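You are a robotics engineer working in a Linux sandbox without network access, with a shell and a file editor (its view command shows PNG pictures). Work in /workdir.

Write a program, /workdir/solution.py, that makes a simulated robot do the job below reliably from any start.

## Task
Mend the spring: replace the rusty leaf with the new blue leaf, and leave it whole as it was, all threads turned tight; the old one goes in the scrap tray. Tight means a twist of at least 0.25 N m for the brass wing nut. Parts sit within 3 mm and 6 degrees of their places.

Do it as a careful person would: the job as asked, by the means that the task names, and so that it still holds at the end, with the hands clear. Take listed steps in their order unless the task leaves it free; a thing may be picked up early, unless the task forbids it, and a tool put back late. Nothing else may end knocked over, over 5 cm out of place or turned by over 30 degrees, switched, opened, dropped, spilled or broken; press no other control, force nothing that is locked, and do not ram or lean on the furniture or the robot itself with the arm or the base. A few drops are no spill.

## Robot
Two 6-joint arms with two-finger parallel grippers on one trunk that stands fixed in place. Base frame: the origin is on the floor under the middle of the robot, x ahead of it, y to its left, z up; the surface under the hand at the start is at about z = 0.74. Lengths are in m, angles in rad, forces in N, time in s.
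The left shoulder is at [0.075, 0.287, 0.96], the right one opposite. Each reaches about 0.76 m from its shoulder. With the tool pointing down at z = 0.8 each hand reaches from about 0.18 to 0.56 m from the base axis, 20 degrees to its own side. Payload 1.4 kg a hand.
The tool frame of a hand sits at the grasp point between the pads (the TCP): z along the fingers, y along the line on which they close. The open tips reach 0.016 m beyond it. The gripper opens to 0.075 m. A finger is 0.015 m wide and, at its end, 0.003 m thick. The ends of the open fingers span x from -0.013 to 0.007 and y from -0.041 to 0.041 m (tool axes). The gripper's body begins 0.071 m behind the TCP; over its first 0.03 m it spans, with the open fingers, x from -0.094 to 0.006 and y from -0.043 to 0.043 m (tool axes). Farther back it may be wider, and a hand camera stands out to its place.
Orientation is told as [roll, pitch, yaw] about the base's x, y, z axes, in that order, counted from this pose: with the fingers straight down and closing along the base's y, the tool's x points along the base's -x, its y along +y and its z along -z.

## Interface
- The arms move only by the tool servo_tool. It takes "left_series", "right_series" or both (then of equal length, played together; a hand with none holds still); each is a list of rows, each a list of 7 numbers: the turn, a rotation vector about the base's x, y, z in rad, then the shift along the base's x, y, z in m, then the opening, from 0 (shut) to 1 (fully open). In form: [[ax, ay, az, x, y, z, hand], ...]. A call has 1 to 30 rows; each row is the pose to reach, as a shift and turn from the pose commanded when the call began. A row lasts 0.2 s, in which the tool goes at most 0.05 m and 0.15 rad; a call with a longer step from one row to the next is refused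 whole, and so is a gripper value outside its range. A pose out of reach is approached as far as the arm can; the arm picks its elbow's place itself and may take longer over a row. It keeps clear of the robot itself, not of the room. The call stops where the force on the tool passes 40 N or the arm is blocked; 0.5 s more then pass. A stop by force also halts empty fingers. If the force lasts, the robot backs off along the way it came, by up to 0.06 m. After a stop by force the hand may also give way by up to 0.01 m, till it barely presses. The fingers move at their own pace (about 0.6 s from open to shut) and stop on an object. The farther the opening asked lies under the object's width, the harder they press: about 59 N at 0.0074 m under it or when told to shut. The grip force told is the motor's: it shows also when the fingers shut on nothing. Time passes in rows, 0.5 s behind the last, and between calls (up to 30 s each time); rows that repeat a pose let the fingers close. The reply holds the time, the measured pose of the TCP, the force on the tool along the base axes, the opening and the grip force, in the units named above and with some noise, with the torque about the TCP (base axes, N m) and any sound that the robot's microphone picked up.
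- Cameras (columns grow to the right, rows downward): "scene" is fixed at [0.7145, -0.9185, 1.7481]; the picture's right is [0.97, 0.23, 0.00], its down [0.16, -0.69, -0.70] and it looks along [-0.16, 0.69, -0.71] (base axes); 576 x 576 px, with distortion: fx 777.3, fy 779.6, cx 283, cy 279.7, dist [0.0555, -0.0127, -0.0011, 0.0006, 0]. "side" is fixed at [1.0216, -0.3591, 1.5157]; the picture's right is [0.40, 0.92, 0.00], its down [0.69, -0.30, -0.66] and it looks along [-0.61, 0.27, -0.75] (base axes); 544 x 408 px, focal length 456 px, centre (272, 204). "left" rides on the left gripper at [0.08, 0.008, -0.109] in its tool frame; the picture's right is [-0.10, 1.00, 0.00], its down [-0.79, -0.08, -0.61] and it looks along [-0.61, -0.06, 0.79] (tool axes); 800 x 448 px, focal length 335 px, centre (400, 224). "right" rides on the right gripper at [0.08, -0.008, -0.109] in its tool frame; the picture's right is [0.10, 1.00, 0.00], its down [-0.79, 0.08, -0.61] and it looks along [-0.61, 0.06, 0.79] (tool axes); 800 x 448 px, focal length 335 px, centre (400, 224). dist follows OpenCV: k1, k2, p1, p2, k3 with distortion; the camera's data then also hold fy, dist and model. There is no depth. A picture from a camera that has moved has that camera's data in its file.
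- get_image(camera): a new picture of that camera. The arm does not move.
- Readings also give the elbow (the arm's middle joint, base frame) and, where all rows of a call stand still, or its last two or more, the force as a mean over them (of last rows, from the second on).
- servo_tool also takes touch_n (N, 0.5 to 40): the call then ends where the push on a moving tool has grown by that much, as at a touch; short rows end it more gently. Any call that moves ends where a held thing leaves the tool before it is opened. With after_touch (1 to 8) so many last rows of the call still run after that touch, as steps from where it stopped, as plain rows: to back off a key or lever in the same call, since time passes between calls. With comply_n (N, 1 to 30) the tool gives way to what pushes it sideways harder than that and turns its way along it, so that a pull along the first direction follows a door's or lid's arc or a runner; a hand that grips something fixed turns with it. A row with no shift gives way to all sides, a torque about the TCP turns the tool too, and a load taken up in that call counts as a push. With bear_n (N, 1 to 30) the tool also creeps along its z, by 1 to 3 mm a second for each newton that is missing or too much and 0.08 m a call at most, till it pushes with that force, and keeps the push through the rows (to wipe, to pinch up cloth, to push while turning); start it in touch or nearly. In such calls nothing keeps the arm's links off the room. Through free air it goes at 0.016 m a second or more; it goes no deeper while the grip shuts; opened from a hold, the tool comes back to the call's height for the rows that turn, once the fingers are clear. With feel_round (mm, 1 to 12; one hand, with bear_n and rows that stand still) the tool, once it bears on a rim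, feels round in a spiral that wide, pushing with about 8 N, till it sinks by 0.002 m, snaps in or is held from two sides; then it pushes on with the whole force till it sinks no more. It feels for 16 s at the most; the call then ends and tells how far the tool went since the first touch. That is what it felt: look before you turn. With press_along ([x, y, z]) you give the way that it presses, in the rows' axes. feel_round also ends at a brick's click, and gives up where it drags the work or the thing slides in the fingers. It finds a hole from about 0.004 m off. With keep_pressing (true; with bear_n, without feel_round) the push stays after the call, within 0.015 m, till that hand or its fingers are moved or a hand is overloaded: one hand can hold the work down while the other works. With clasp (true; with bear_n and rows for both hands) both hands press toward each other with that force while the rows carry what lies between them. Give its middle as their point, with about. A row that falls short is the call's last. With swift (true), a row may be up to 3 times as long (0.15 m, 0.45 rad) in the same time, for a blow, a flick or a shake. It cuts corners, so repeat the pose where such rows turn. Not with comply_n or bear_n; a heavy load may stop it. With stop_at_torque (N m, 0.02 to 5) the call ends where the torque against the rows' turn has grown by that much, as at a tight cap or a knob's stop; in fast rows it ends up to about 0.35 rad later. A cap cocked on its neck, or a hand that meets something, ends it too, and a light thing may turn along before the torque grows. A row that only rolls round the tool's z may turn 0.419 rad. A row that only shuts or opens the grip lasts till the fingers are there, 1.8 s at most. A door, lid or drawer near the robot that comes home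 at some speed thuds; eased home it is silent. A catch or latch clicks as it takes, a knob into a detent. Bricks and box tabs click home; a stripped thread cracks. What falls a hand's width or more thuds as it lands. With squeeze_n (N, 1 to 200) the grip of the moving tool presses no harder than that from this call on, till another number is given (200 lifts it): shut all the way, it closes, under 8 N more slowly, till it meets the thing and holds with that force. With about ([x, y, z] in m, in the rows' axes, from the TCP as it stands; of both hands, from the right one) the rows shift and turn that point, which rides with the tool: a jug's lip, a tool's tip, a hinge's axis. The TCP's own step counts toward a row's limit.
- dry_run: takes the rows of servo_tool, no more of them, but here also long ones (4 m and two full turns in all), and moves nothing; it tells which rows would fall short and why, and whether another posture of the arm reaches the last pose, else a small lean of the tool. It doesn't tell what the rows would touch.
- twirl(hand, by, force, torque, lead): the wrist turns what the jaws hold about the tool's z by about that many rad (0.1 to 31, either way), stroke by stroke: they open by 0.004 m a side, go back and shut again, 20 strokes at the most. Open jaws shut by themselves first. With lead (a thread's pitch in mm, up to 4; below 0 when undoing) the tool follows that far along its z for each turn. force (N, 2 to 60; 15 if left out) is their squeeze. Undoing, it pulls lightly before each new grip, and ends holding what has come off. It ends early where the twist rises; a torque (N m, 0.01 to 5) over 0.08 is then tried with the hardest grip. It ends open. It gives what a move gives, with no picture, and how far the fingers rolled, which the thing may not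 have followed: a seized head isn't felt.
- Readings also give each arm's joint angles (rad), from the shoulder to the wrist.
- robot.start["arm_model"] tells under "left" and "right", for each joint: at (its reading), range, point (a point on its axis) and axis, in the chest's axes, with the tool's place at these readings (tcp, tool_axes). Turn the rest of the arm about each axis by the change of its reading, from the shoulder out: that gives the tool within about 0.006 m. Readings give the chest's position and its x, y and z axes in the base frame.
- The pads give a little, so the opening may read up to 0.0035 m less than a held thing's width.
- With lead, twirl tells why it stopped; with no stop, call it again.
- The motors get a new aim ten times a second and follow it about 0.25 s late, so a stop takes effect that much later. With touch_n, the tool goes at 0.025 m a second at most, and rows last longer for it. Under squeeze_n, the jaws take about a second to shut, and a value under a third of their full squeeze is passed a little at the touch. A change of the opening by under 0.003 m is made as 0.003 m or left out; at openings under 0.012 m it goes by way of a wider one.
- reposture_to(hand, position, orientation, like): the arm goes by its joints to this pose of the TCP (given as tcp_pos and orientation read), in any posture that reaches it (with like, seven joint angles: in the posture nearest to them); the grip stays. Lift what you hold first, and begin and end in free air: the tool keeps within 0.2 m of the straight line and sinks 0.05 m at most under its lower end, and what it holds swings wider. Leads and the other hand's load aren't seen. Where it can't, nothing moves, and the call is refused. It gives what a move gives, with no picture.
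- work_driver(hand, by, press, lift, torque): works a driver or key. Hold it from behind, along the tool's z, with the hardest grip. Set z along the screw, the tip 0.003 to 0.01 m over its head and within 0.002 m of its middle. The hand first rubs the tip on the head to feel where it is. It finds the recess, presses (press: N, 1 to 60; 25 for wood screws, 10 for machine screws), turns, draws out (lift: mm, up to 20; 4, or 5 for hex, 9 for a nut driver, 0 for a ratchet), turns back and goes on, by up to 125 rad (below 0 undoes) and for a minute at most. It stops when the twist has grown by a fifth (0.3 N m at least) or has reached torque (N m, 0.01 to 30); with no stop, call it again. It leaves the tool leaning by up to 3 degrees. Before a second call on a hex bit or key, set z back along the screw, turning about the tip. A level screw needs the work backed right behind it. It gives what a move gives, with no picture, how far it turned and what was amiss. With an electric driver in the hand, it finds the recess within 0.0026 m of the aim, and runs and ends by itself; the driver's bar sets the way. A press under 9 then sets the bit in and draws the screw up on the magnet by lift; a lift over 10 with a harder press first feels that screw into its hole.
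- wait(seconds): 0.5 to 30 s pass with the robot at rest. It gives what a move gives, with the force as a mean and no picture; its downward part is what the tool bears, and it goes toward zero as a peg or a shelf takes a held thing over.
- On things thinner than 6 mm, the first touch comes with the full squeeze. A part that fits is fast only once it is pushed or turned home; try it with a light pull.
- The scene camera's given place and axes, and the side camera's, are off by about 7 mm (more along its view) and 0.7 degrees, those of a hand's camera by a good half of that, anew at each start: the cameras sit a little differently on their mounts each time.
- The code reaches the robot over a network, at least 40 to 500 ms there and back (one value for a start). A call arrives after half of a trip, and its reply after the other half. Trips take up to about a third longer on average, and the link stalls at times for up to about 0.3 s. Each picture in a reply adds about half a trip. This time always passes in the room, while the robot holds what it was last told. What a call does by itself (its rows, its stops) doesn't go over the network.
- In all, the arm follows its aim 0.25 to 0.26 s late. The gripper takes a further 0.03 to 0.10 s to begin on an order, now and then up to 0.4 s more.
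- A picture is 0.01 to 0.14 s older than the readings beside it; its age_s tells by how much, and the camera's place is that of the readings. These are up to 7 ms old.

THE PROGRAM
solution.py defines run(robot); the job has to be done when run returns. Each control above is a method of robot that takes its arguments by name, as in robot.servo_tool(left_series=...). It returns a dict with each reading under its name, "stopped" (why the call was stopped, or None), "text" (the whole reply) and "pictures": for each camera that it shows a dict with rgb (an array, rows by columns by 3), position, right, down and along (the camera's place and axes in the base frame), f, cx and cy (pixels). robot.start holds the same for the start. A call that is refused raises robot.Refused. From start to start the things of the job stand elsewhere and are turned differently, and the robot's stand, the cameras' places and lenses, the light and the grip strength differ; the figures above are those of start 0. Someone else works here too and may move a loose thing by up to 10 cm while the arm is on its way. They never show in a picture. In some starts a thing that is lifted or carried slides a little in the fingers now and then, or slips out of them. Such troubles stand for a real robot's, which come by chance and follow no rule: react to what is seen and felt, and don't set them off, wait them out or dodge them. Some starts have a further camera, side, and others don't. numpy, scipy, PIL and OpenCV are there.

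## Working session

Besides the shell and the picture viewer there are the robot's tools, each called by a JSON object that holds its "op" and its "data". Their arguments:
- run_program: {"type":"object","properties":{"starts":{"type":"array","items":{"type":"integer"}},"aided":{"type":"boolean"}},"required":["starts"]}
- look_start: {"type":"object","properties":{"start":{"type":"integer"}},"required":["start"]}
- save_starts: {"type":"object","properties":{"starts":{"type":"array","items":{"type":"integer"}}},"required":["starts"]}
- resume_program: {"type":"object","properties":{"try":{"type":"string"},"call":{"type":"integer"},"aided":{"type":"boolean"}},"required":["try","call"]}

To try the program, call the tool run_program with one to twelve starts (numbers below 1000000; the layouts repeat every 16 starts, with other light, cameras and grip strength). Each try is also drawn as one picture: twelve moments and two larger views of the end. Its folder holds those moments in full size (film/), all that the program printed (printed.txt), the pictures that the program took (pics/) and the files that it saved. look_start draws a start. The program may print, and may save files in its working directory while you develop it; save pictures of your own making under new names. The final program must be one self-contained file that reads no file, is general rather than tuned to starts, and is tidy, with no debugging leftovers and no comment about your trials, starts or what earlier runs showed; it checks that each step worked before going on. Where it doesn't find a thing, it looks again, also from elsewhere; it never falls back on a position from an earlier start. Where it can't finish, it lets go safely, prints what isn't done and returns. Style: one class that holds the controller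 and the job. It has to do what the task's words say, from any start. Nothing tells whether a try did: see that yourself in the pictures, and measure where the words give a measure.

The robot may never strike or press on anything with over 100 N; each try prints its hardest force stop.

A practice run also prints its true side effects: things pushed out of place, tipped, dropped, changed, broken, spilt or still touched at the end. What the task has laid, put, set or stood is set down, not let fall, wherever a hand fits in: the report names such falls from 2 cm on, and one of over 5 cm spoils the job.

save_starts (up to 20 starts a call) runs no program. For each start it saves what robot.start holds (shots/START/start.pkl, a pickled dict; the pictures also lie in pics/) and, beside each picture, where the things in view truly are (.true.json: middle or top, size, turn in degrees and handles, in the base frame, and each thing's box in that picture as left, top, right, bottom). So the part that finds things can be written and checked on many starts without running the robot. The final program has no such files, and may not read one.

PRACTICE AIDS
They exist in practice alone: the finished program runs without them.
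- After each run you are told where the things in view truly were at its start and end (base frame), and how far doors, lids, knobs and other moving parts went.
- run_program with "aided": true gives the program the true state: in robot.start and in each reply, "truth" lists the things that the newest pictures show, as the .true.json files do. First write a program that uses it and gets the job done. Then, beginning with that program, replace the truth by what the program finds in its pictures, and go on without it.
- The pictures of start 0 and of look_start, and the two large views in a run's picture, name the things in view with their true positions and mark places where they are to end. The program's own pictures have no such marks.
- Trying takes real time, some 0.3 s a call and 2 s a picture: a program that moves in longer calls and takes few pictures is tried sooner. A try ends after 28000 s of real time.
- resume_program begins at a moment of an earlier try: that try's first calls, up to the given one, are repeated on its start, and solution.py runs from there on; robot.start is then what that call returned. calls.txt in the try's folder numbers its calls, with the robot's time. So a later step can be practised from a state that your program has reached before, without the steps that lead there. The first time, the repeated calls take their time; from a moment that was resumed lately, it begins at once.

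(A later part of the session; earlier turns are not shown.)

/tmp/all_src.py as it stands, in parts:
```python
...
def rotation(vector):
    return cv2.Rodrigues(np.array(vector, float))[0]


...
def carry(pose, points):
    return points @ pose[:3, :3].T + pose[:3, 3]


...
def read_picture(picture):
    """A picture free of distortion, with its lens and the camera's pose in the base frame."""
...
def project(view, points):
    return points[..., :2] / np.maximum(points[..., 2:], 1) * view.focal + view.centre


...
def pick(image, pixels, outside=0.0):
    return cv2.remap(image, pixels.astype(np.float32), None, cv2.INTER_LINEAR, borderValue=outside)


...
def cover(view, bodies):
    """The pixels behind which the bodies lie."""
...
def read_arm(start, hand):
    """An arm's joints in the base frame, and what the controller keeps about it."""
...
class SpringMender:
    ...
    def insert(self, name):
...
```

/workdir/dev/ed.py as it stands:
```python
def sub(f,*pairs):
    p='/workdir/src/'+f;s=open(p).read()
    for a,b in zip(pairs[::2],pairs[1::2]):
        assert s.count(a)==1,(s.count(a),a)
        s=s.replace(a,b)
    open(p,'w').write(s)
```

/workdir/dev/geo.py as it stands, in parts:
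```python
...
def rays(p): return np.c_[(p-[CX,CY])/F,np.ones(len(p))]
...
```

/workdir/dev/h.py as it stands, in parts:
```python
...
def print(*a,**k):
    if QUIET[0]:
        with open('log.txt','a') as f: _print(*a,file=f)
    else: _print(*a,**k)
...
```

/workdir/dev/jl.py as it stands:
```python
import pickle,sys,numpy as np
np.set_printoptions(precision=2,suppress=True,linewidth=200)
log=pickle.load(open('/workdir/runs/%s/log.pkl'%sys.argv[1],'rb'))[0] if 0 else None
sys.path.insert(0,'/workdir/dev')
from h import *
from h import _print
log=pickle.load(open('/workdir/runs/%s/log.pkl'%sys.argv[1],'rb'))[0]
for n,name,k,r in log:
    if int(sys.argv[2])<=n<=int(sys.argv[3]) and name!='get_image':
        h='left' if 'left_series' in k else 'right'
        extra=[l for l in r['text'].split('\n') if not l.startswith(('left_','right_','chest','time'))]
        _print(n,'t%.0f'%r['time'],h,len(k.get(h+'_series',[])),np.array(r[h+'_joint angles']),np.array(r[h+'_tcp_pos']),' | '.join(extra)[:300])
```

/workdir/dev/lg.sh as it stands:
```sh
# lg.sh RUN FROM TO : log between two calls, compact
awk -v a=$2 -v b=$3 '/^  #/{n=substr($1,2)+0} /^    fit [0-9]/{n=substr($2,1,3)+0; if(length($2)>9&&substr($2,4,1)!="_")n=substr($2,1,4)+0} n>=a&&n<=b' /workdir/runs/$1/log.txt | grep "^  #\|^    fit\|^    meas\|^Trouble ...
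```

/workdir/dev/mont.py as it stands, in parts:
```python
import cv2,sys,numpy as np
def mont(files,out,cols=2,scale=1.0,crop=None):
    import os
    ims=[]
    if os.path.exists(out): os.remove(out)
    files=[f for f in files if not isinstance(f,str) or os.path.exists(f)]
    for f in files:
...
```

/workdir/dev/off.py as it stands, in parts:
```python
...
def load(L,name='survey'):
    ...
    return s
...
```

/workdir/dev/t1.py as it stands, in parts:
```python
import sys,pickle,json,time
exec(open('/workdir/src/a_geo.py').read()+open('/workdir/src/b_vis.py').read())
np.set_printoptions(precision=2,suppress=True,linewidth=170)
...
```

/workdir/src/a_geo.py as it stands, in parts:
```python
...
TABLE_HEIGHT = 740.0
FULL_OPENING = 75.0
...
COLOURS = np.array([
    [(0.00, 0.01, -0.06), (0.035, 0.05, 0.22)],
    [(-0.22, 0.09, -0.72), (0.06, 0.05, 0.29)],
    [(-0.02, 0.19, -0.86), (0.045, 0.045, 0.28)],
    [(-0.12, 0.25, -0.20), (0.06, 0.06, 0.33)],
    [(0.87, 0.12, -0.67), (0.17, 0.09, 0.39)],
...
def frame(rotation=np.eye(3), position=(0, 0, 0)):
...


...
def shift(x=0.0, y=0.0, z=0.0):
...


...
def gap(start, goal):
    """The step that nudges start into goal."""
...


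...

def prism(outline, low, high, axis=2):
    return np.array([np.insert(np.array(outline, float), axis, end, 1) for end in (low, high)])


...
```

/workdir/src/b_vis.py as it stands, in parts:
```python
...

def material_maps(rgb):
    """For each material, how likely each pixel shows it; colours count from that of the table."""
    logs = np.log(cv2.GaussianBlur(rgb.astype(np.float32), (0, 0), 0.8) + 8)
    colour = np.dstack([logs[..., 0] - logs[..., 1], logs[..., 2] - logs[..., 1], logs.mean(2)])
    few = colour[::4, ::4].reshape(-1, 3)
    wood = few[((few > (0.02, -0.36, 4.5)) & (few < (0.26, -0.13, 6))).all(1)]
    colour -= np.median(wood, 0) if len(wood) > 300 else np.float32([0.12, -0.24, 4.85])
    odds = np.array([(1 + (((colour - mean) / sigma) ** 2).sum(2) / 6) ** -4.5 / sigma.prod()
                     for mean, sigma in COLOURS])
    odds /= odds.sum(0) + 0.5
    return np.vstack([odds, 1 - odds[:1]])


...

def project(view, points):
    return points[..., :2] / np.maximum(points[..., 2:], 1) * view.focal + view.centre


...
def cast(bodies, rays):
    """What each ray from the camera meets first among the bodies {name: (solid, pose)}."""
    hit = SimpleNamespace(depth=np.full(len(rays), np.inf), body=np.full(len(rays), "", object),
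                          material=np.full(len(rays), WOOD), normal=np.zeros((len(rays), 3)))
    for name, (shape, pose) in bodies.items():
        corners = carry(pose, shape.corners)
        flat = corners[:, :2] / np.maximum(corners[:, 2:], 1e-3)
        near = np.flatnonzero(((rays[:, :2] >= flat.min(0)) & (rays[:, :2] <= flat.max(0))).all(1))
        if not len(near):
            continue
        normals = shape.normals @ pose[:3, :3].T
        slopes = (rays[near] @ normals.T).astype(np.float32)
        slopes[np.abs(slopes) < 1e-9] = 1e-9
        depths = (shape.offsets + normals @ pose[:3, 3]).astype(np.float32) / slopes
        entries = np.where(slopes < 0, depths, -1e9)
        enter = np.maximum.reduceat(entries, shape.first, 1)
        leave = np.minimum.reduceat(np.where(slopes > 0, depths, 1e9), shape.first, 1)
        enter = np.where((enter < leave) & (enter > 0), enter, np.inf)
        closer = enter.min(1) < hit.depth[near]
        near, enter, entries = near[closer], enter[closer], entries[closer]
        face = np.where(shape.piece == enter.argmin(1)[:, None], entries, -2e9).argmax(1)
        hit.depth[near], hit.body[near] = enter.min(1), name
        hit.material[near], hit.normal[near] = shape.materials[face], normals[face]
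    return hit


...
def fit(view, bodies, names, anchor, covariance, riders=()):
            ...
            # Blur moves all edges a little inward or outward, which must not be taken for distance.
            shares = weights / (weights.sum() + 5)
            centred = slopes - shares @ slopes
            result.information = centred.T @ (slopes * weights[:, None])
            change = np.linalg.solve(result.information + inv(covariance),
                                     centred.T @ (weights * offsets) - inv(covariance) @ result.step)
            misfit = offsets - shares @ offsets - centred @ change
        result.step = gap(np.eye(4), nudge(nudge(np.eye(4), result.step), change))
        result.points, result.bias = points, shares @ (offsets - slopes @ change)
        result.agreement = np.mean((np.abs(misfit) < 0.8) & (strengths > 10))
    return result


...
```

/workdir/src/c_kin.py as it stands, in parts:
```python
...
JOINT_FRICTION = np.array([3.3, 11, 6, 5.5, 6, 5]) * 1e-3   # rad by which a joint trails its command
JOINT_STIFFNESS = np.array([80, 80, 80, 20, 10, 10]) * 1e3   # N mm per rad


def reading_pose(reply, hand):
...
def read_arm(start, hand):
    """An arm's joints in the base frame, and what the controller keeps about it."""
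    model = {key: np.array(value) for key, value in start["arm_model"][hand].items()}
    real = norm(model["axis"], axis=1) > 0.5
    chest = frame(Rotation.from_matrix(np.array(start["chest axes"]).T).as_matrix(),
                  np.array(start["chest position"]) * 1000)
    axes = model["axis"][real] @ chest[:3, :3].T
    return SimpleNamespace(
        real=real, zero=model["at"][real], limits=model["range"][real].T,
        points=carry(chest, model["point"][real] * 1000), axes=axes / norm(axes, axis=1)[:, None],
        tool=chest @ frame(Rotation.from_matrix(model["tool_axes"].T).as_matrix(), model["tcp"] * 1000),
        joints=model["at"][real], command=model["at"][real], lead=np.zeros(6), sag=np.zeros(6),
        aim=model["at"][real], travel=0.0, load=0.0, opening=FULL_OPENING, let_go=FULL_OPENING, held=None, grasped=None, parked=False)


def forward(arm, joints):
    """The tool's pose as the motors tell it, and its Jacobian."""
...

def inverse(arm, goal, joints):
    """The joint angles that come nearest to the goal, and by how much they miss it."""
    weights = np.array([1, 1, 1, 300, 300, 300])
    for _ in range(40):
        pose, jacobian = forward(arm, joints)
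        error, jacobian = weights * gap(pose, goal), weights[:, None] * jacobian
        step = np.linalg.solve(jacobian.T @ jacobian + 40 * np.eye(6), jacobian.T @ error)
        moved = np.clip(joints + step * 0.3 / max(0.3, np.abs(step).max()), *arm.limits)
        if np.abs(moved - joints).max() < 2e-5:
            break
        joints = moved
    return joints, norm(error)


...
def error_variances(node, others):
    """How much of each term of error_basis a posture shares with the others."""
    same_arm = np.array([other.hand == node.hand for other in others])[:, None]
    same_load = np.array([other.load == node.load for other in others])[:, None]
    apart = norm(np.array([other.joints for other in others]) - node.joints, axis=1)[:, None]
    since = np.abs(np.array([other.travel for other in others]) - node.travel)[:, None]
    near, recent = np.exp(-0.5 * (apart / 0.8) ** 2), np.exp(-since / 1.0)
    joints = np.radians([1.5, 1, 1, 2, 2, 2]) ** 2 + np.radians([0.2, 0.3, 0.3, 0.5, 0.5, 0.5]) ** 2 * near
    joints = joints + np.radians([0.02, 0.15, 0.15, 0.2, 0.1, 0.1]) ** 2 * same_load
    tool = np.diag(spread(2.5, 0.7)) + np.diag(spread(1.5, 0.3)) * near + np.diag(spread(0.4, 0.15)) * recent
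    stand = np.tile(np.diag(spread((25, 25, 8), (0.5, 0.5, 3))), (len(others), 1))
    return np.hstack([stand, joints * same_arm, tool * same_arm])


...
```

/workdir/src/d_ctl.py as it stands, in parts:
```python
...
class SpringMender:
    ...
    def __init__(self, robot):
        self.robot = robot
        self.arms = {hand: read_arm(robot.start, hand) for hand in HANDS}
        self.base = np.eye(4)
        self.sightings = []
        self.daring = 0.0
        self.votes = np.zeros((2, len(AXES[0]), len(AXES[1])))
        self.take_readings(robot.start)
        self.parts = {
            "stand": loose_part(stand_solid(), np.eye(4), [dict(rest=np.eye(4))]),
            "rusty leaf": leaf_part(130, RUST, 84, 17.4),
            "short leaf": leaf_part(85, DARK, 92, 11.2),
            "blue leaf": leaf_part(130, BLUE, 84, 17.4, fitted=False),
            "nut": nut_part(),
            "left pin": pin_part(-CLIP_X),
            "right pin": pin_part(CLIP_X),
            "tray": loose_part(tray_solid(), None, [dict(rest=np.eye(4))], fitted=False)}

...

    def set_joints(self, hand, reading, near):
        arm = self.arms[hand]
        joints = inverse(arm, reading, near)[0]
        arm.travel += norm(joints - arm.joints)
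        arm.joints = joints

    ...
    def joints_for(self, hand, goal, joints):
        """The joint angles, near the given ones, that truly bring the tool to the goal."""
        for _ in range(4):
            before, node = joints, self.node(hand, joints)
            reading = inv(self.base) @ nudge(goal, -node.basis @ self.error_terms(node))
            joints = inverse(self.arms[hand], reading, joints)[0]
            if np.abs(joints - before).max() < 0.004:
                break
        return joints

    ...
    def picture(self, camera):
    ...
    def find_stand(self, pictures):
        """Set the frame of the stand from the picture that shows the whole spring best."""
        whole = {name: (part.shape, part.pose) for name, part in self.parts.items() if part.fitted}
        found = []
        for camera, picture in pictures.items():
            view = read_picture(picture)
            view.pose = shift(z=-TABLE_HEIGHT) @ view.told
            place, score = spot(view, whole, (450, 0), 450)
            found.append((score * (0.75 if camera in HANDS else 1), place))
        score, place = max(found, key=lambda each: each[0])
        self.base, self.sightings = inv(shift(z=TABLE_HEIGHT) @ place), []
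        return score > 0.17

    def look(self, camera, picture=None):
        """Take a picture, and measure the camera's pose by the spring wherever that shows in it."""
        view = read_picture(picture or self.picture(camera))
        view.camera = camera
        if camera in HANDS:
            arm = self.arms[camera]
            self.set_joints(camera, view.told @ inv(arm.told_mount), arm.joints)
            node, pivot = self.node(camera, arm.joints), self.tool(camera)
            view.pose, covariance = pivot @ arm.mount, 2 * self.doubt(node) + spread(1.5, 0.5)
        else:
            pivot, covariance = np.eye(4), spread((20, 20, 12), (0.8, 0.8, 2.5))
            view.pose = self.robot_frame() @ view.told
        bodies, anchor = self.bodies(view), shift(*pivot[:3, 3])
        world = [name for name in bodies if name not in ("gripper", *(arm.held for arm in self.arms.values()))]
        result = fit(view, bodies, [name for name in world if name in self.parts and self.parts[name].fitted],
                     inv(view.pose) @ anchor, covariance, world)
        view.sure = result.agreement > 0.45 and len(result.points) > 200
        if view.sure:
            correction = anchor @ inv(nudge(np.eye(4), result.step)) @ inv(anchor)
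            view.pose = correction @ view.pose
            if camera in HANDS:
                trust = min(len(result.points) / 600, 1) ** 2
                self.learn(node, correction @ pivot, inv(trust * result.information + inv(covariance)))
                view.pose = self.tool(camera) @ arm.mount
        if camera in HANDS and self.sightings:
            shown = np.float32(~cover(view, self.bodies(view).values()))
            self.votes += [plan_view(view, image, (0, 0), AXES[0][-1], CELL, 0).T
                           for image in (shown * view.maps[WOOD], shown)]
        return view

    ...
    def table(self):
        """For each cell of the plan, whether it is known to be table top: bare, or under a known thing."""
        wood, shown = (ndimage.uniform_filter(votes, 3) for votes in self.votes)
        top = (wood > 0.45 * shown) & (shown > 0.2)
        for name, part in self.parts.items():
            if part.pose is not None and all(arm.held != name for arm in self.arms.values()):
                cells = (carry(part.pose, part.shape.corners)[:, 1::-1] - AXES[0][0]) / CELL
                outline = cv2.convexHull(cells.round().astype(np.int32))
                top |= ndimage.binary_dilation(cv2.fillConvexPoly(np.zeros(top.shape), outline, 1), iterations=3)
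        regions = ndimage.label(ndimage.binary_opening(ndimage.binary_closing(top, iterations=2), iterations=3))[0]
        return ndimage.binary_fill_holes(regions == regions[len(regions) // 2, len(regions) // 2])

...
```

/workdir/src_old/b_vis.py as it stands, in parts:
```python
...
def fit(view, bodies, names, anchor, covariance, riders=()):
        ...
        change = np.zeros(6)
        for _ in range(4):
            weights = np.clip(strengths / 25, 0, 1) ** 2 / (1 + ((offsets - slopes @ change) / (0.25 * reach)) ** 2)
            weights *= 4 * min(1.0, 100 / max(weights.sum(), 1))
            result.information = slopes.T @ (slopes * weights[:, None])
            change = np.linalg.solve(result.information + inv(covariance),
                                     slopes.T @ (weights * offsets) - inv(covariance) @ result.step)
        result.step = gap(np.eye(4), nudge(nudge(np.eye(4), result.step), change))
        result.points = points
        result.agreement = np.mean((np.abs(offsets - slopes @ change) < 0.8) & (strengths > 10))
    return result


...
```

View /workdir/view/m.png

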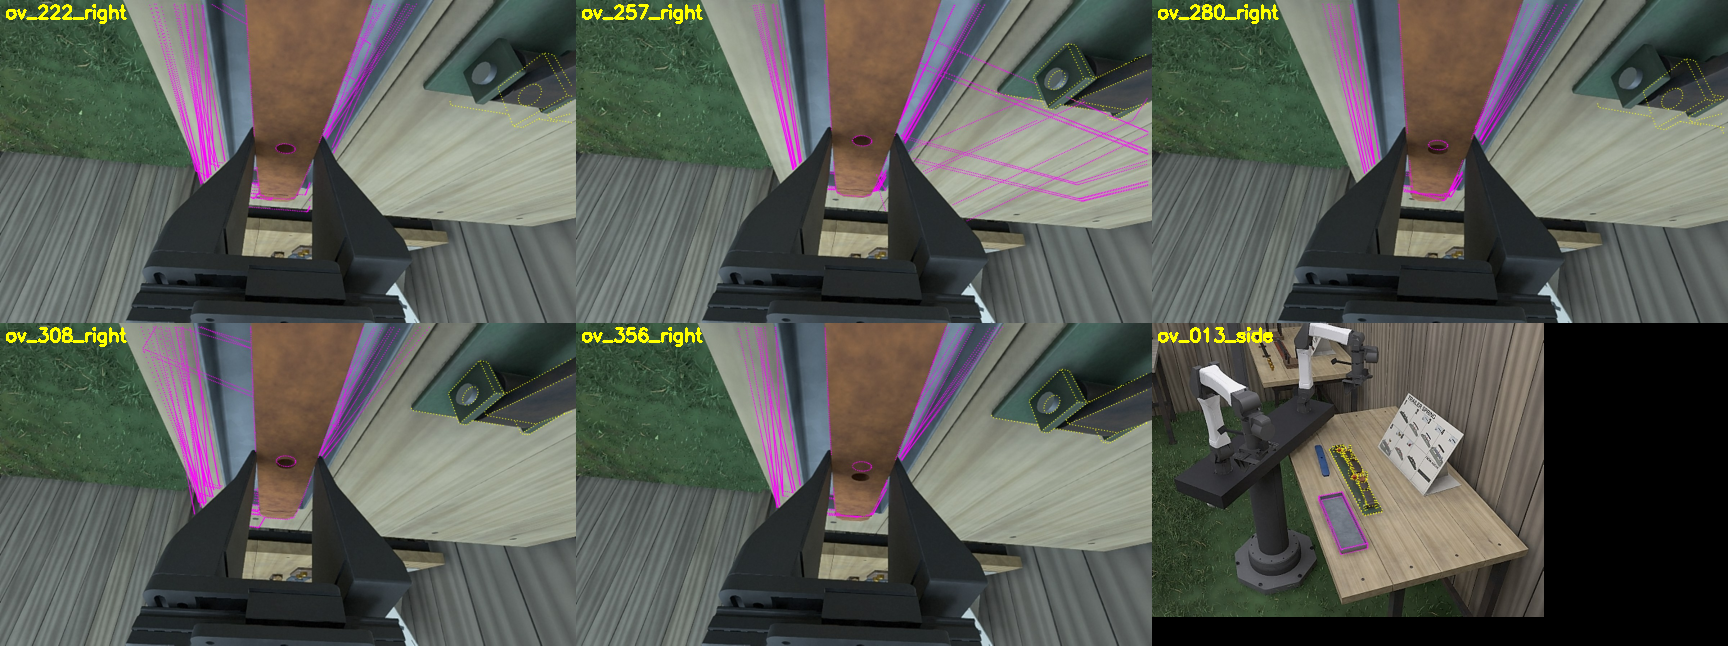

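```bash
cd /workdir; cat > dev/w1.py <<'E'
from off import *
def col(rgb):
    logs = np.log(cv2.GaussianBlur(rgb.astype(np.float32), (0, 0), 0.8) + 8)
    return np.dstack([logs[..., 0] - logs[..., 1], logs[..., 2] - logs[..., 1], logs.mean(2)])
def ref(rgb):
    few = col(rgb)[::4, ::4].reshape(-1, 3)
    wood = few[((few > (0.02, -0.36, 4.5)) & (few < (0.26, -0.13, 6))).all(1)]
    return np.median(wood,0) if len(wood)>300 else np.zeros(3),len(wood)/len(few)
if __name__=='__main__':
  for R in sys.argv[1:]:
    for cam in HANDS:
        out=[]
        for f in sorted(glob.glob('/workdir/runs/%s/m_*_%s_*.pkl'%(R,cam)))[:80]:
            v,b,name,cov=pickle.load(open(f,'rb'));v=SimpleNamespace(**v)
            r,share=ref(v.rgb)
            # true wood: table plane near the stand not covered by bodies
            m=~cover(v,b.values());c=col(v.rgb)
            x,y=np.meshgrid(np.arange(-300,300,4.),np.arange(-200,40,4.));P=carry(inv(v.pose),np.dstack([x,y,0*x]));px=project(v,P)
            ok=(P[...,2]>20)&(pick(np.float32(m),px)>.99)
            if ok.sum()<100: continue
            out.append(np.r_[r,share,np.median(pick(c,px)[ok],0)])
        if out:
            o=np.array(out);print(R,cam,len(o),'used',np.median(o[:,:3],0),o[:,:3].std(0),'share %.2f'%np.median(o[:,3]),'true',np.median(o[:,4:],0),o[:,4:].std(0))
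E
cd dev; python3 w1.py $(cd ../runs; ls -d 040_* 03[0-9]_start2[012]? | head -24)
```

```text
032_start208 left 61 used [ 0.09 -0.19  4.83] [0.   0.   0.06] share 0.29 true [ 0.09 -0.2   4.8 ] [0.   0.01 0.09]
032_start208 right 52 used [ 0.12 -0.17  4.85] [0.   0.   0.07] share 0.37 true [ 0.12 -0.17  4.87] [0.   0.01 0.05]
032_start209 left 76 used [ 0.08 -0.19  4.85] [0.   0.   0.06] share 0.24 true [ 0.08 -0.19  4.81] [0.   0.01 0.09]
032_start213 left 73 used [ 0.12 -0.24  4.82] [0.   0.01 0.07] share 0.34 true [ 0.13 -0.25  4.75] [0.01 0.02 0.11]
032_start213 right 4 used [ 0.14 -0.21  4.81] [0.   0.01 0.03] share 0.41 true [ 0.14 -0.24  4.98] [0.   0.   0.04]
032_start214 left 67 used [ 0.11 -0.19  5.02] [0.   0.01 0.07] share 0.21 true [ 0.11 -0.19  5.01] [0.   0.01 0.1 ]
032_start214 right 25 used [ 0.08 -0.2   5.  ] [0.   0.01 0.07] share 0.23 true [ 0.08 -0.2   5.02] [0.   0.01 0.06]
033_start210 left 64 used [ 0.11 -0.19  4.85] [0.   0.   0.08] share 0.20 true [ 0.11 -0.19  4.75] [0.   0.01 0.12]
033_start210 right 7 used [ 0.11 -0.2   4.98] [0.   0.   0.05] share 0.23 true [ 0.11 -0.18  4.82] [0.   0.01 0.12]
033_start211 left 35 used [ 0.13 -0.19  4.8 ] [0.   0.   0.05] share 0.27 true [ 0.13 -0.19  4.77] [0.   0.01 0.06]
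033_start215 left 62 used [ 0.1  -0.18  4.91] [0.   0.   0.07] share 0.27 true [ 0.11 -0.18  4.84] [0.   0.01 0.09]
033_start215 right 4 used [ 0.08 -0.15  4.95] [0.   0.01 0.04] share 0.21 true [ 0.08 -0.15  4.91] [0.   0.   0.06]
033_start217 left 71 used [ 0.11 -0.2   4.81] [0.   0.   0.07] share 0.25 true [ 0.12 -0.2   4.73] [0.   0.01 0.1 ]
033_start217 right 12 used [ 0.13 -0.21  4.82] [0.   0.   0.08] share 0.26 true [ 0.14 -0.22  4.78] [0.   0.01 0.07]
033_start218 left 1 used [ 0.16 -0.25  4.98] [0. 0. 0.] share 0.22 true [ 0.15 -0.25  5.07] [0. 0. 0.]
033_start218 right 5 used [ 0.14 -0.23  4.82] [0.   0.   0.02] share 0.33 true [ 0.14 -0.23  4.74] [0.   0.   0.03]
033_start219 left 75 used [ 0.13 -0.2   4.67] [0.   0.   0.06] share 0.17 true [ 0.13 -0.21  4.55] [0.   0.01 0.11]
033_start220 left 64 used [ 0.12 -0.2   4.99] [0.   0.01 0.07] share 0.30 true [ 0.12 -0.21  4.95] [0.01 0.01 0.08]
033_start220 right 7 used [ 0.12 -0.2   4.93] [0.   0.01 0.07] share 0.32 true [ 0.12 -0.19  4.92] [0.   0.01 0.05]
033_start223 left 55 used [ 0.14 -0.22  4.83] [0.   0.01 0.04] share 0.23 true [ 0.14 -0.24  4.83] [0.01 0.01 0.08]
033_start223 right 22 used [ 0.13 -0.23  4.82] [0.01 0.01 0.07] share 0.34 true [ 0.13 -0.23  4.87] [0.01 0.01 0.11]
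034_start215 left 25 used [ 0.11 -0.18  4.86] [0.   0.   0.06] share 0.28 true [ 0.11 -0.19  4.74] [0.   0.   0.09]
035_start219 left 3 used [ 0.13 -0.2   4.78] [0.   0.   0.08] share 0.22 true [ 0.12 -0.18  4.72] [0.01 0.02 0.12]
036_start219 left 24 used [ 0.13 -0.21  4.66] [0.   0.   0.04] share 0.22 true [ 0.13 -0.21  4.47] [0.   0.01 0.1 ]
037_start220 left 21 used [ 0.12 -0.21  4.91] [0.   0.   0.05] share 0.31 true [ 0.12 -0.21  4.88] [0.   0.   0.05]
038_start220 left 2 used [ 0.12 -0.21  4.97] [0.   0.   0.08] share 0.39 true [ 0.12 -0.21  4.9 ] [0.   0.   0.09]
039_start220 left 17 used [ 0.12 -0.21  4.9 ] [0.   0.   0.06] share 0.34 true [ 0.12 -0.21  4.9 ] [0.01 0.01 0.06]
039_start220 right 2 used [ 0.12 -0.19  4.98] [0.   0.   0.02] share 0.28 true [ 0.12 -0.2   4.95] [0.   0.   0.01]
040_start304 left 51 used [ 0.08 -0.19  4.98] [0.   0.   0.07] share 0.28 true [ 0.08 -0.19  4.94] [0.01 0.01 0.09]
040_start304 right 80 used [0. 0. 0.] [0.01 0.06 1.19] share 0.00 true [-0.04 -0.13  4.91] [0.02 0.03 0.1 ]
040_start307 left 80 used [ 0.06 -0.23  4.89] [0.   0.   0.06] share 0.27 true [ 0.06 -0.23  4.88] [0.   0.   0.07]
040_start307 right 1 used [ 0.1  -0.19  5.01] [0. 0. 0.] share 0.32 true [ 0.1  -0.19  4.99] [0. 0. 0.]
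040_start308 left 75 used [ 0.14 -0.24  4.83] [0.   0.01 0.06] share 0.33 true [ 0.15 -0.24  4.8 ] [0.   0.01 0.09]
040_start309 left 66 used [ 0.11 -0.23  4.82] [0.   0.01 0.08] share 0.25 true [ 0.11 -0.23  4.62] [0.01 0.01 0.12]
040_start309 right 11 used [ 0.07 -0.19  4.85] [0.   0.01 0.09] share 0.21 true [ 0.07 -0.2   4.81] [0.01 0.01 0.15]
040_start310 left 55 used [ 0.09 -0.2   4.79] [0.   0.01 0.09] share 0.17 true [ 0.09 -0.2   4.8 ] [0.   0.01 0.14]
040_start310 right 24 used [ 0.14 -0.22  4.88] [0.   0.01 0.06] share 0.28 true [ 0.14 -0.22  4.85] [0.   0.01 0.08]
040_start311 left 66 used [ 0.16 -0.16  4.88] [0.   0.   0.06] share 0.26 true [ 0.16 -0.17  4.78] [0.   0.01 0.1 ]
040_start311 right 7 used [ 0.14 -0.23  4.86] [0.   0.   0.05] share 0.34 true [ 0.14 -0.23  4.88] [0.   0.   0.04]
```

```bash
cd /workdir/dev; cat > w2.py <<'E'
from w1 import *
seen=set()
for f in sorted(glob.glob('/workdir/runs/040_start304/m_*_right_*.pkl')):
    n=f.split('m_')[-1].split('_')[0]
    if n in seen: continue
    seen.add(n)
    v,b,name,cov=pickle.load(open(f,'rb'));v=SimpleNamespace(**v)
    m=~cover(v,b.values());c=col(v.rgb)
    x,y=np.meshgrid(np.arange(-300,300,4.),np.arange(-200,40,4.));P=carry(inv(v.pose),np.dstack([x,y,0*x]));px=project(v,P)
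    ok=(P[...,2]>20)&(pick(np.float32(m),px)>.99)
    if ok.sum()>100 and len(seen)%3==0: print(n,np.median(pick(c,px)[ok],0),'finger',np.median(c[400:440,330:480].reshape(-1,3),0))
E
python3 w2.py | head -24; ls ../runs/040_start304/pics | head -8; python3 mont.py m 3 0.5 ../runs/040_start304/pics/000_right.png ../runs/040_start304/pics/000_left.png ../runs/040_start304/pics/222_right.png
```

```text
027 [-0.05 -0.11  5.08] finger [-0.13 -0.    3.68]
215 [-0.04 -0.13  4.96] finger [-0.11  0.01  3.42]
236 [-0.04 -0.13  4.91] finger [-0.09 -0.02  3.32]
248 [-0.04 -0.13  4.74] finger [-0.17  0.09  3.82]
257 [-0.04 -0.11  4.85] finger [-0.09 -0.01  3.54]
275 [-0.04 -0.12  4.95] finger [-0.09 -0.02  3.38]
298 [-0.04 -0.14  4.66] finger [-0.1  -0.04  3.66]
315 [-0.04 -0.13  4.91] finger [-0.17  0.07  3.67]
331 [-0.04 -0.13  4.64] finger [-0.15  0.08  3.83]
343 [-0.04 -0.13  4.85] finger [-0.17  0.08  3.75]
349 [-0.04 -0.13  4.99] finger [-0.1  -0.    3.46]
367 [-0.05 -0.11  4.93] finger [-0.1  -0.03  3.48]
375 [-0.05 -0.12  4.97] finger [-0.18  0.02  3.55]
611 [-0.04 -0.13  4.94] finger [-0.14  0.05  3.86]
630 [-0.04 -0.13  4.92] finger [-0.16  0.01  3.56]
683 [-0.03 -0.14  4.69] finger [-0.11  0.    3.51]
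723 [-0.05 -0.13  4.88] finger [-0.12 -0.04  3.42]
763 [-0.05 -0.13  4.93] finger [-0.12 -0.02  3.53]
792 [-0.05 -0.13  4.84] finger [-0.12 -0.04  3.39]
821 [-0.05 -0.13  4.95] finger [-0.12 -0.04  3.51]
840 [-0.05 -0.13  4.97] finger [-0.12 -0.04  3.54]
873 [-0.05 -0.13  4.92] finger [-0.12 -0.03  3.48]
907 [-0.04 -0.13  4.91] finger [-0.07 -0.07  3.46]
932 [-0.05 -0.13  4.98] finger [-0.13 -0.02  3.57]
000_left.json
000_left.png
000_right.json
000_right.png
000_scene.json
000_scene.png
000_side.json
000_side.png
```

```bash
cd /workdir/dev; cat > w3.py <<'E'
from w1 import *
def table_colour(view):
    x, y = np.meshgrid(np.arange(280, 650, 4), np.arange(-300, 300, 4))
    colours = pick(col(view.rgb), project(view, carry(inv(view.told), np.dstack([x, y, 0 * x + TABLE_HEIGHT]))))
    colours = colours[colours[..., 2] > 4.5]
    seed = np.median(colours[colours[:, 1] < np.percentile(colours[:, 1], 40)], 0)
    w=(np.abs(colours - seed) < (0.06, 0.08, 1)).all(1)
    return np.median(colours[w], 0),len(colours),w.mean()
seen=set();rows=[]
for f in sorted(glob.glob('/workdir/runs/*/pics/000_*.json')+glob.glob('/workdir/shots/*/pics/000_*.json')):
    if 'true' in f: continue
    key=(f.split('/')[3].split('start')[-1],f.split('_')[-1])
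    if key in seen: continue
    seen.add(key)
    p=json.load(open(f));p['rgb']=cv2.imread(f[:-5]+'.png')[:,:,::-1]
    try: v=read_picture(p)
    except Exception as e: print(f,p.keys());break
    c,n,share=table_colour(v);r=ref(v.rgb)[0];rows.append(np.r_[c,n,share])
    if (np.abs(c-r)>(0.02,0.03,0.2)).any() or n<1500 or share<.35: print(key,c,r,n,'%.2f'%share)
rows=np.array(rows);print(len(rows),rows.mean(0),rows.std(0),rows.min(0),rows.max(0))
E
python3 w3.py | tail -50
```

```text
('102', 'scene.json') [ 0.14 -0.28  4.83] [ 0.14 -0.22  4.66] 5650 0.60
('107', 'scene.json') [ 0.11 -0.17  4.9 ] [ 0.11 -0.18  4.88] 7308 0.32
('114', 'side.json') [ 0.13 -0.17  4.85] [ 0.13 -0.18  4.86] 8018 0.34
('3', 'side.json') [ 0.09 -0.21  4.93] [ 0.09 -0.16  4.64] 5587 0.56
('213', 'side.json') [ 0.13 -0.23  4.88] [ 0.12 -0.2   4.7 ] 9259 0.75
('219', 'scene.json') [ 0.12 -0.2   4.92] [ 0.12 -0.21  4.89] 8121 0.30
('304', 'right.json') [-0.04 -0.13  4.93] [ 0.03 -0.25  4.93] 7404 0.70
('12', 'side.json') [ 0.18 -0.22  5.  ] [ 0.18 -0.19  4.79] 8632 0.66
('27', 'scene.json') [ 0.08 -0.17  4.88] [ 0.09 -0.18  4.88] 8068 0.32
('33', 'side.json') [ 0.12 -0.23  4.96] [ 0.11 -0.18  4.71] 8082 0.64
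296 [   0.11   -0.2     4.94 7439.59    0.63] [   0.03    0.02    0.08 1524.63    0.1 ] [  -0.04   -0.28    4.75 2618.      0.3 ] [    0.19    -0.13     5.21 11029.       0.85]
```

```bash
cd /workdir; python3 dev/jl.py 040_start314 186 196 | cut -c1-260; sh dev/lg.sh 040_start314 186 196 140 | grep -v "fit [0-9]\{4\}" | head -20; python3 - <<'E'
import pickle,numpy as np
np.set_printoptions(precision=3,suppress=True)
s=pickle.load(open('/workdir/shots/0/start.pkl','rb'))
print(np.array(s['arm_model']['left']['range']))
E
```

```text
186 t485 left 1 [ 0.51  1.    0.    0.79  1.41  1.25 -1.61] [0.48 0.06 0.86] left joints allow a turn about the tool's z of: [0.349, -0.349]
187 t491 left 28 [0.53 1.01 0.   0.77 1.43 1.77 1.57] [0.47 0.05 0.86] left joints allow a turn about the tool's z of: [0.349, -0.349]
188 t494 left 8 [0.53 1.04 0.   0.65 1.52 1.78 1.57] [0.47 0.05 0.88] left joints allow a turn about the tool's z of: [0.0, -0.349]
189 t496 left 8 [0.52 1.15 0.   0.3  1.55 1.78 1.56] [0.52 0.03 0.91] left joints allow a turn about the tool's z of: [0.0, -0.349]
190 t500 left 12 [0.52 1.16 0.   0.3  1.56 1.78 1.56] [0.51 0.03 0.91] left joints allow a turn about the tool's z of: [0.0, -0.349]
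191 t503 left 12 [0.52 1.1  0.   0.41 1.5  1.78 1.56] [0.51 0.03 0.91] left joints allow a turn about the tool's z of: [0.0, -0.349]
192 t506 left 11 [0.52 1.16 0.   0.31 1.55 1.78 1.56] [0.51 0.03 0.91] left joints allow a turn about the tool's z of: [0.0, -0.349]
193 t509 left 12 [0.52 1.14 0.   0.36 1.53 1.78 1.56] [0.51 0.03 0.9 ] left joints allow a turn about the tool's z of: [0.0, -0.349]
194 t511 right 0 [-0.22 -0.1   0.    1.81  1.31  1.58 -0.3 ] [ 0.28 -0.37  1.  ] 
195 t512 left 1 [0.52 1.13 0.   0.31 1.54 1.78 1.56] [0.52 0.03 0.92] left joints allow a turn about the tool's z of: [0.0, -0.349] | heard: thud
196 t519 left 30 [ 0.51  0.86  0.    0.75  1.44  1.24 -1.59] [0.48 0.05 0.94] left joints allow a turn about the tool's z of: [0.349, -0.175]
#186 open left 0 -> 19.8 f 54
#187 l -> (0 -2 123) off [0.2 -1.4 -1.6] F [-11 -3 -1] w 19.8 
#188 l -> (0 -2 146) off [1.1 0.9 -5.4] F [ 1 -1 0] w 19.8 
#189 l -> (1 -1 171) off [47.8 15.8 6.2] F [ 2 -0 -0] w 19.8 
#190 l -> (1 -1 171) off [48.4 15.6 1.0] F [ 4 2 -2] w 19.8 
#191 l -> (1 -1 171) off [43.4 14.5 5.8] F [5 2 1] w 19.8 
#192 l -> (1 -1 171) off [49.3 15.7 1.6] F [ 4 1 -1] w 19.8 
#193 l -> (1 -1 171) off [43.5 14.9 -3.4] F [ 7 2 -0] w 19.8 
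Trouble: something is in the left hand's way
#195 open left 62 -> 62.4 f 0
=== step 4 take off the nut
[[-2.583  3.019]
 [-1.536  2.059]
 [ 0.     0.   ]
 [ 0.035  3.054]
 [-1.536  1.536]
 [ 0.035  3.107]
 [-2.059  2.059]]
```

```bash
cd /workdir/dev; cat > /tmp/t.py <<'E'
import sys;sys.path.insert(0,'/workdir/dev')
from off import *
st=pickle.load(open('/workdir/shots/0/start.pkl','rb'))
arm=read_arm(st,'left');print(arm.points,arm.axes,arm.zero)
for e in np.arange(0,1.01,.1):
    j=arm.zero.copy();j[2]=e
    R=rotation(arm.axes[2]*(e-arm.zero[2]));w=R@(arm.points[3]-arm.points[2])+arm.points[2]
    d=w-arm.points[1];d-=arm.axes[1]*(d@arm.axes[1]);print('%.1f %.1f'%(e,norm(d)),end='; ')
E
python3 /tmp/t.py
```

```text
[[  60.08  300.12  919.1 ]
 [  75.39  287.23  960.  ]
 [ 106.8   260.84 1220.8 ]
 [ 298.26   99.72 1252.7 ]
 [ 329.17   73.83 1179.2 ]
 [ 299.06   98.62 1143.4 ]] [[ 0.    0.   -1.  ]
 [ 0.64  0.77  0.  ]
 [ 0.64  0.77  0.  ]
 [ 0.64  0.77  0.  ]
 [ 0.77 -0.64  0.01]
 [-0.    0.02  1.  ]] [0.7  0.16 1.53 1.45 1.56 0.7 ]
0.0 512.6; 0.1 515.0; 0.2 516.2; 0.3 516.0; 0.4 514.6; 0.5 511.9; 0.6 507.9; 0.7 502.7; 0.8 496.2; 0.9 488.4; 1.0 479.5; 
```

```bash
cd /workdir/dev; cat > /tmp/e.py <<'E'
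import sys;sys.path.insert(0,'/workdir/dev')
from ed import sub
s=open('/workdir/src/b_vis.py').read()
a=s.index('def material_maps');b=s.index('def project')
s=s[:a]+'''def log_colours(rgb):
    """Red and blue against green, and brightness, all as logarithms."""
    logs = np.log(cv2.GaussianBlur(rgb.astype(np.float32), (0, 0), 0.8) + 8)
    return np.dstack([logs[..., 0] - logs[..., 1], logs[..., 2] - logs[..., 1], logs.mean(2)])


def table_colour(view):
    """The colour that a camera gives to the yellowest bright stuff where the table must be."""
    x, y = np.meshgrid(np.arange(280, 650, 4), np.arange(-300, 300, 4))
    colours = pick(log_colours(view.rgb), project(view, carry(inv(view.told), np.dstack([x, y, 0 * x + TABLE_HEIGHT]))))
    colours = colours[colours[..., 2] >= min(4.5, np.percentile(colours[..., 2], 80))]
    return np.median(colours[colours[:, 1] <= np.percentile(colours[:, 1], 40)], 0)


def material_maps(rgb, wood):
    """For each material, how likely each pixel shows it; colours count from that of the table."""
    colours = log_colours(rgb)
    alike = colours[(np.abs(colours - wood) < (0.07, 0.09, 0.45)).all(2)]
    colours -= np.median(alike, 0) if len(alike) > 5000 else wood
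    odds = np.array([(1 + (((colours - mean) / sigma) ** 2).sum(2) / 6) ** -4.5 / sigma.prod()
                     for mean, sigma in COLOURS])
    odds /= odds.sum(0) + 0.5
    return np.vstack([odds, 1 - odds[:1]])


def read_picture(picture, wood=None):
    """A picture free of distortion, with its lens and the camera's pose in the base frame."""
    rgb, focal = picture["rgb"], np.array([picture["f"], picture.get("fy", picture["f"])])
    centre = np.array([picture["cx"], picture["cy"]]) - 0.5
    if "dist" in picture:
        matrix = np.array([[focal[0], 0, centre[0]], [0, focal[1], centre[1]], [0, 0, 1]])
        rgb = cv2.undistort(np.ascontiguousarray(rgb), matrix, np.array(picture["dist"], float))
    axes = Rotation.from_matrix(np.array([picture[key] for key in ("right", "down", "along")]).T)
    view = SimpleNamespace(rgb=rgb, focal=focal, centre=centre, size=np.array(rgb.shape[1::-1]),
                           shade=np.sqrt(rgb.astype(np.float32) + 4) * 16,
                           told=frame(axes.as_matrix(), np.array(picture["position"]) * 1000))
    view.wood = table_colour(view) if wood is None else wood
    view.maps = material_maps(rgb, view.wood)
    return view


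'''+s[b:]
open('/workdir/src/b_vis.py','w').write(s)
sub('b_vis.py','result.points, result.bias = points, shares @ (offsets - slopes @ change)','result.points = points',
'''        near = np.flatnonzero(((rays[:, :2] >= flat.min(0)) & (rays[:, :2] <= flat.max(0))).all(1))
        if not len(near):''','''        some = np.flatnonzero(((rays[:, :2] >= flat.min(0)) & (rays[:, :2] <= flat.max(0))).all(1))
        if not len(some):''','(rays[near] @ normals.T)','(rays[some] @ normals.T)',
'''hit.depth[near]
        near, enter, entries = near[closer]''','''hit.depth[some]
        some, enter, entries = some[closer]''','hit.depth[near], hit.body[near]','hit.depth[some], hit.body[some]',
'hit.material[near], hit.normal[near]','hit.material[some], hit.normal[some]')
sub('a_geo.py','''def prism(outline, low, high, axis=2):
    return np.array([np.insert(np.array(outline, float), axis''','''def prism(polygon, low, high, axis=2):
    return np.array([np.insert(np.array(polygon, float), axis''')
sub('c_kin.py','''    axes = model["axis"][real] @ chest[:3, :3].T
    return SimpleNamespace(
        real=real, zero=model["at"][real], limits=model["range"][real].T,
''','''    axes, joints, limits = model["axis"][real] @ chest[:3, :3].T, model["at"][real], model["range"][real].T
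    limits[0, 2] = LEAST_ELBOW
    return SimpleNamespace(
        real=real, zero=joints, limits=limits,
''','''        joints=model["at"][real], command=model["at"][real], lead=np.zeros(6), sag=np.zeros(6),
        aim=model["at"][real], travel=0.0, load=0.0, opening=FULL_OPENING, let_go=FULL_OPENING, held=None, grasped=None, parked=False)
''','''        joints=joints, command=joints, aim=joints, lead=np.zeros(6), sag=np.zeros(6), travel=0.0, load=0.0,
        opening=FULL_OPENING, let_go=FULL_OPENING, held=None, grasped=None, parked=False)
''','''# N mm per rad
''','''# N mm per rad
LEAST_ELBOW = 0.42   # rad; a straighter arm gains no reach and is hard to steer
''','''def inverse(arm, goal, joints):
    """The joint angles that come nearest to the goal, and by how much they miss it."""
    weights = np.array([1, 1, 1, 300, 300, 300])
    for _ in range(40):
        pose, jacobian = forward(arm, joints)
        error, jacobian = weights * gap(pose, goal), weights[:, None] * jacobian
        step = np.linalg.solve(jacobian.T @ jacobian + 40 * np.eye(6), jacobian.T @ error)
        moved = np.clip(joints + step * 0.3 / max(0.3, np.abs(step).max()), *arm.limits)
        if np.abs(moved - joints).max() < 2e-5:
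            break
        joints = moved
    return joints, norm(error)
''','''def inverse(arm, goal, joints, slack=0.0):
    """The joint angles that come nearest to the goal, within this slack of their limits."""
    weights, low, high = np.array([1, 1, 1, 300, 300, 300]), arm.limits[0] - slack, arm.limits[1] + slack
    for _ in range(40):
        pose, jacobian = forward(arm, joints)
        error, jacobian = weights * gap(pose, goal), weights[:, None] * jacobian
        for _ in range(3):
            step = np.linalg.solve(jacobian.T @ jacobian + 40 * np.eye(6), jacobian.T @ error)
            jacobian = jacobian * np.where(step < 0, joints > low, joints < high)
        moved = np.clip(joints + step * 0.3 / max(0.3, np.abs(step).max()), low, high)
        if np.abs(moved - joints).max() < 2e-5:
            break
        joints = moved
    return joints
''','near, recent = np.exp','alike, recent = np.exp','** 2 * near\n','** 2 * alike\n','* near + np.diag','* alike + np.diag')
sub('d_ctl.py','''    def set_joints(self, hand, reading, near):
        arm = self.arms[hand]
        joints = inverse(arm, reading, near)[0]''','''    def set_joints(self, hand, reading, guess):
        arm = self.arms[hand]
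        joints = inverse(arm, reading, guess, 0.3)''','inverse(self.arms[hand], reading, joints)[0]','inverse(self.arms[hand], reading, joints)',
'''        self.sightings = []
        self.daring''','''        self.sightings = []
        self.woods = {}
        self.daring''',
'''        view = read_picture(picture or self.picture(camera))
''','''        view = read_picture(picture or self.picture(camera), self.woods[camera])
''','''            view.pose = shift(z=-TABLE_HEIGHT) @ view.told
''','''            view.pose, self.woods[camera] = shift(z=-TABLE_HEIGHT) @ view.told, view.wood
''','''                outline = cv2.convexHull(cells.round().astype(np.int32))
                top |= ndimage.binary_dilation(cv2.fillConvexPoly(np.zeros(top.shape), outline, 1), iterations=3)''',
'''                hull = cv2.convexHull(cells.round().astype(np.int32))
                top |= ndimage.binary_dilation(cv2.fillConvexPoly(np.zeros(top.shape), hull, 1), iterations=3)''')
E
python3 /tmp/e.py; grep -n "inverse(" ../src/*.py; grep -n "_rp\|material_maps" h.py off.py
```

```text
../src/c_kin.py:41:def inverse(arm, goal, joints, slack=0.0):
../src/d_ctl.py:86:        joints = inverse(arm, reading, guess, 0.3)
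../src/d_ctl.py:140:            joints = inverse(self.arms[hand], reading, joints)
h.py:25:_rp=read_picture;TAG=[None]
h.py:27:    v=_rp(p)
off.py:25:    v,b,name,cov=pickle.load(open(f,'rb'));v=SimpleNamespace(**v);v.maps=material_maps(v.rgb);v.shade=np.sqrt(v.rgb.astype(np.float32)+4)*16;del v.tag
```

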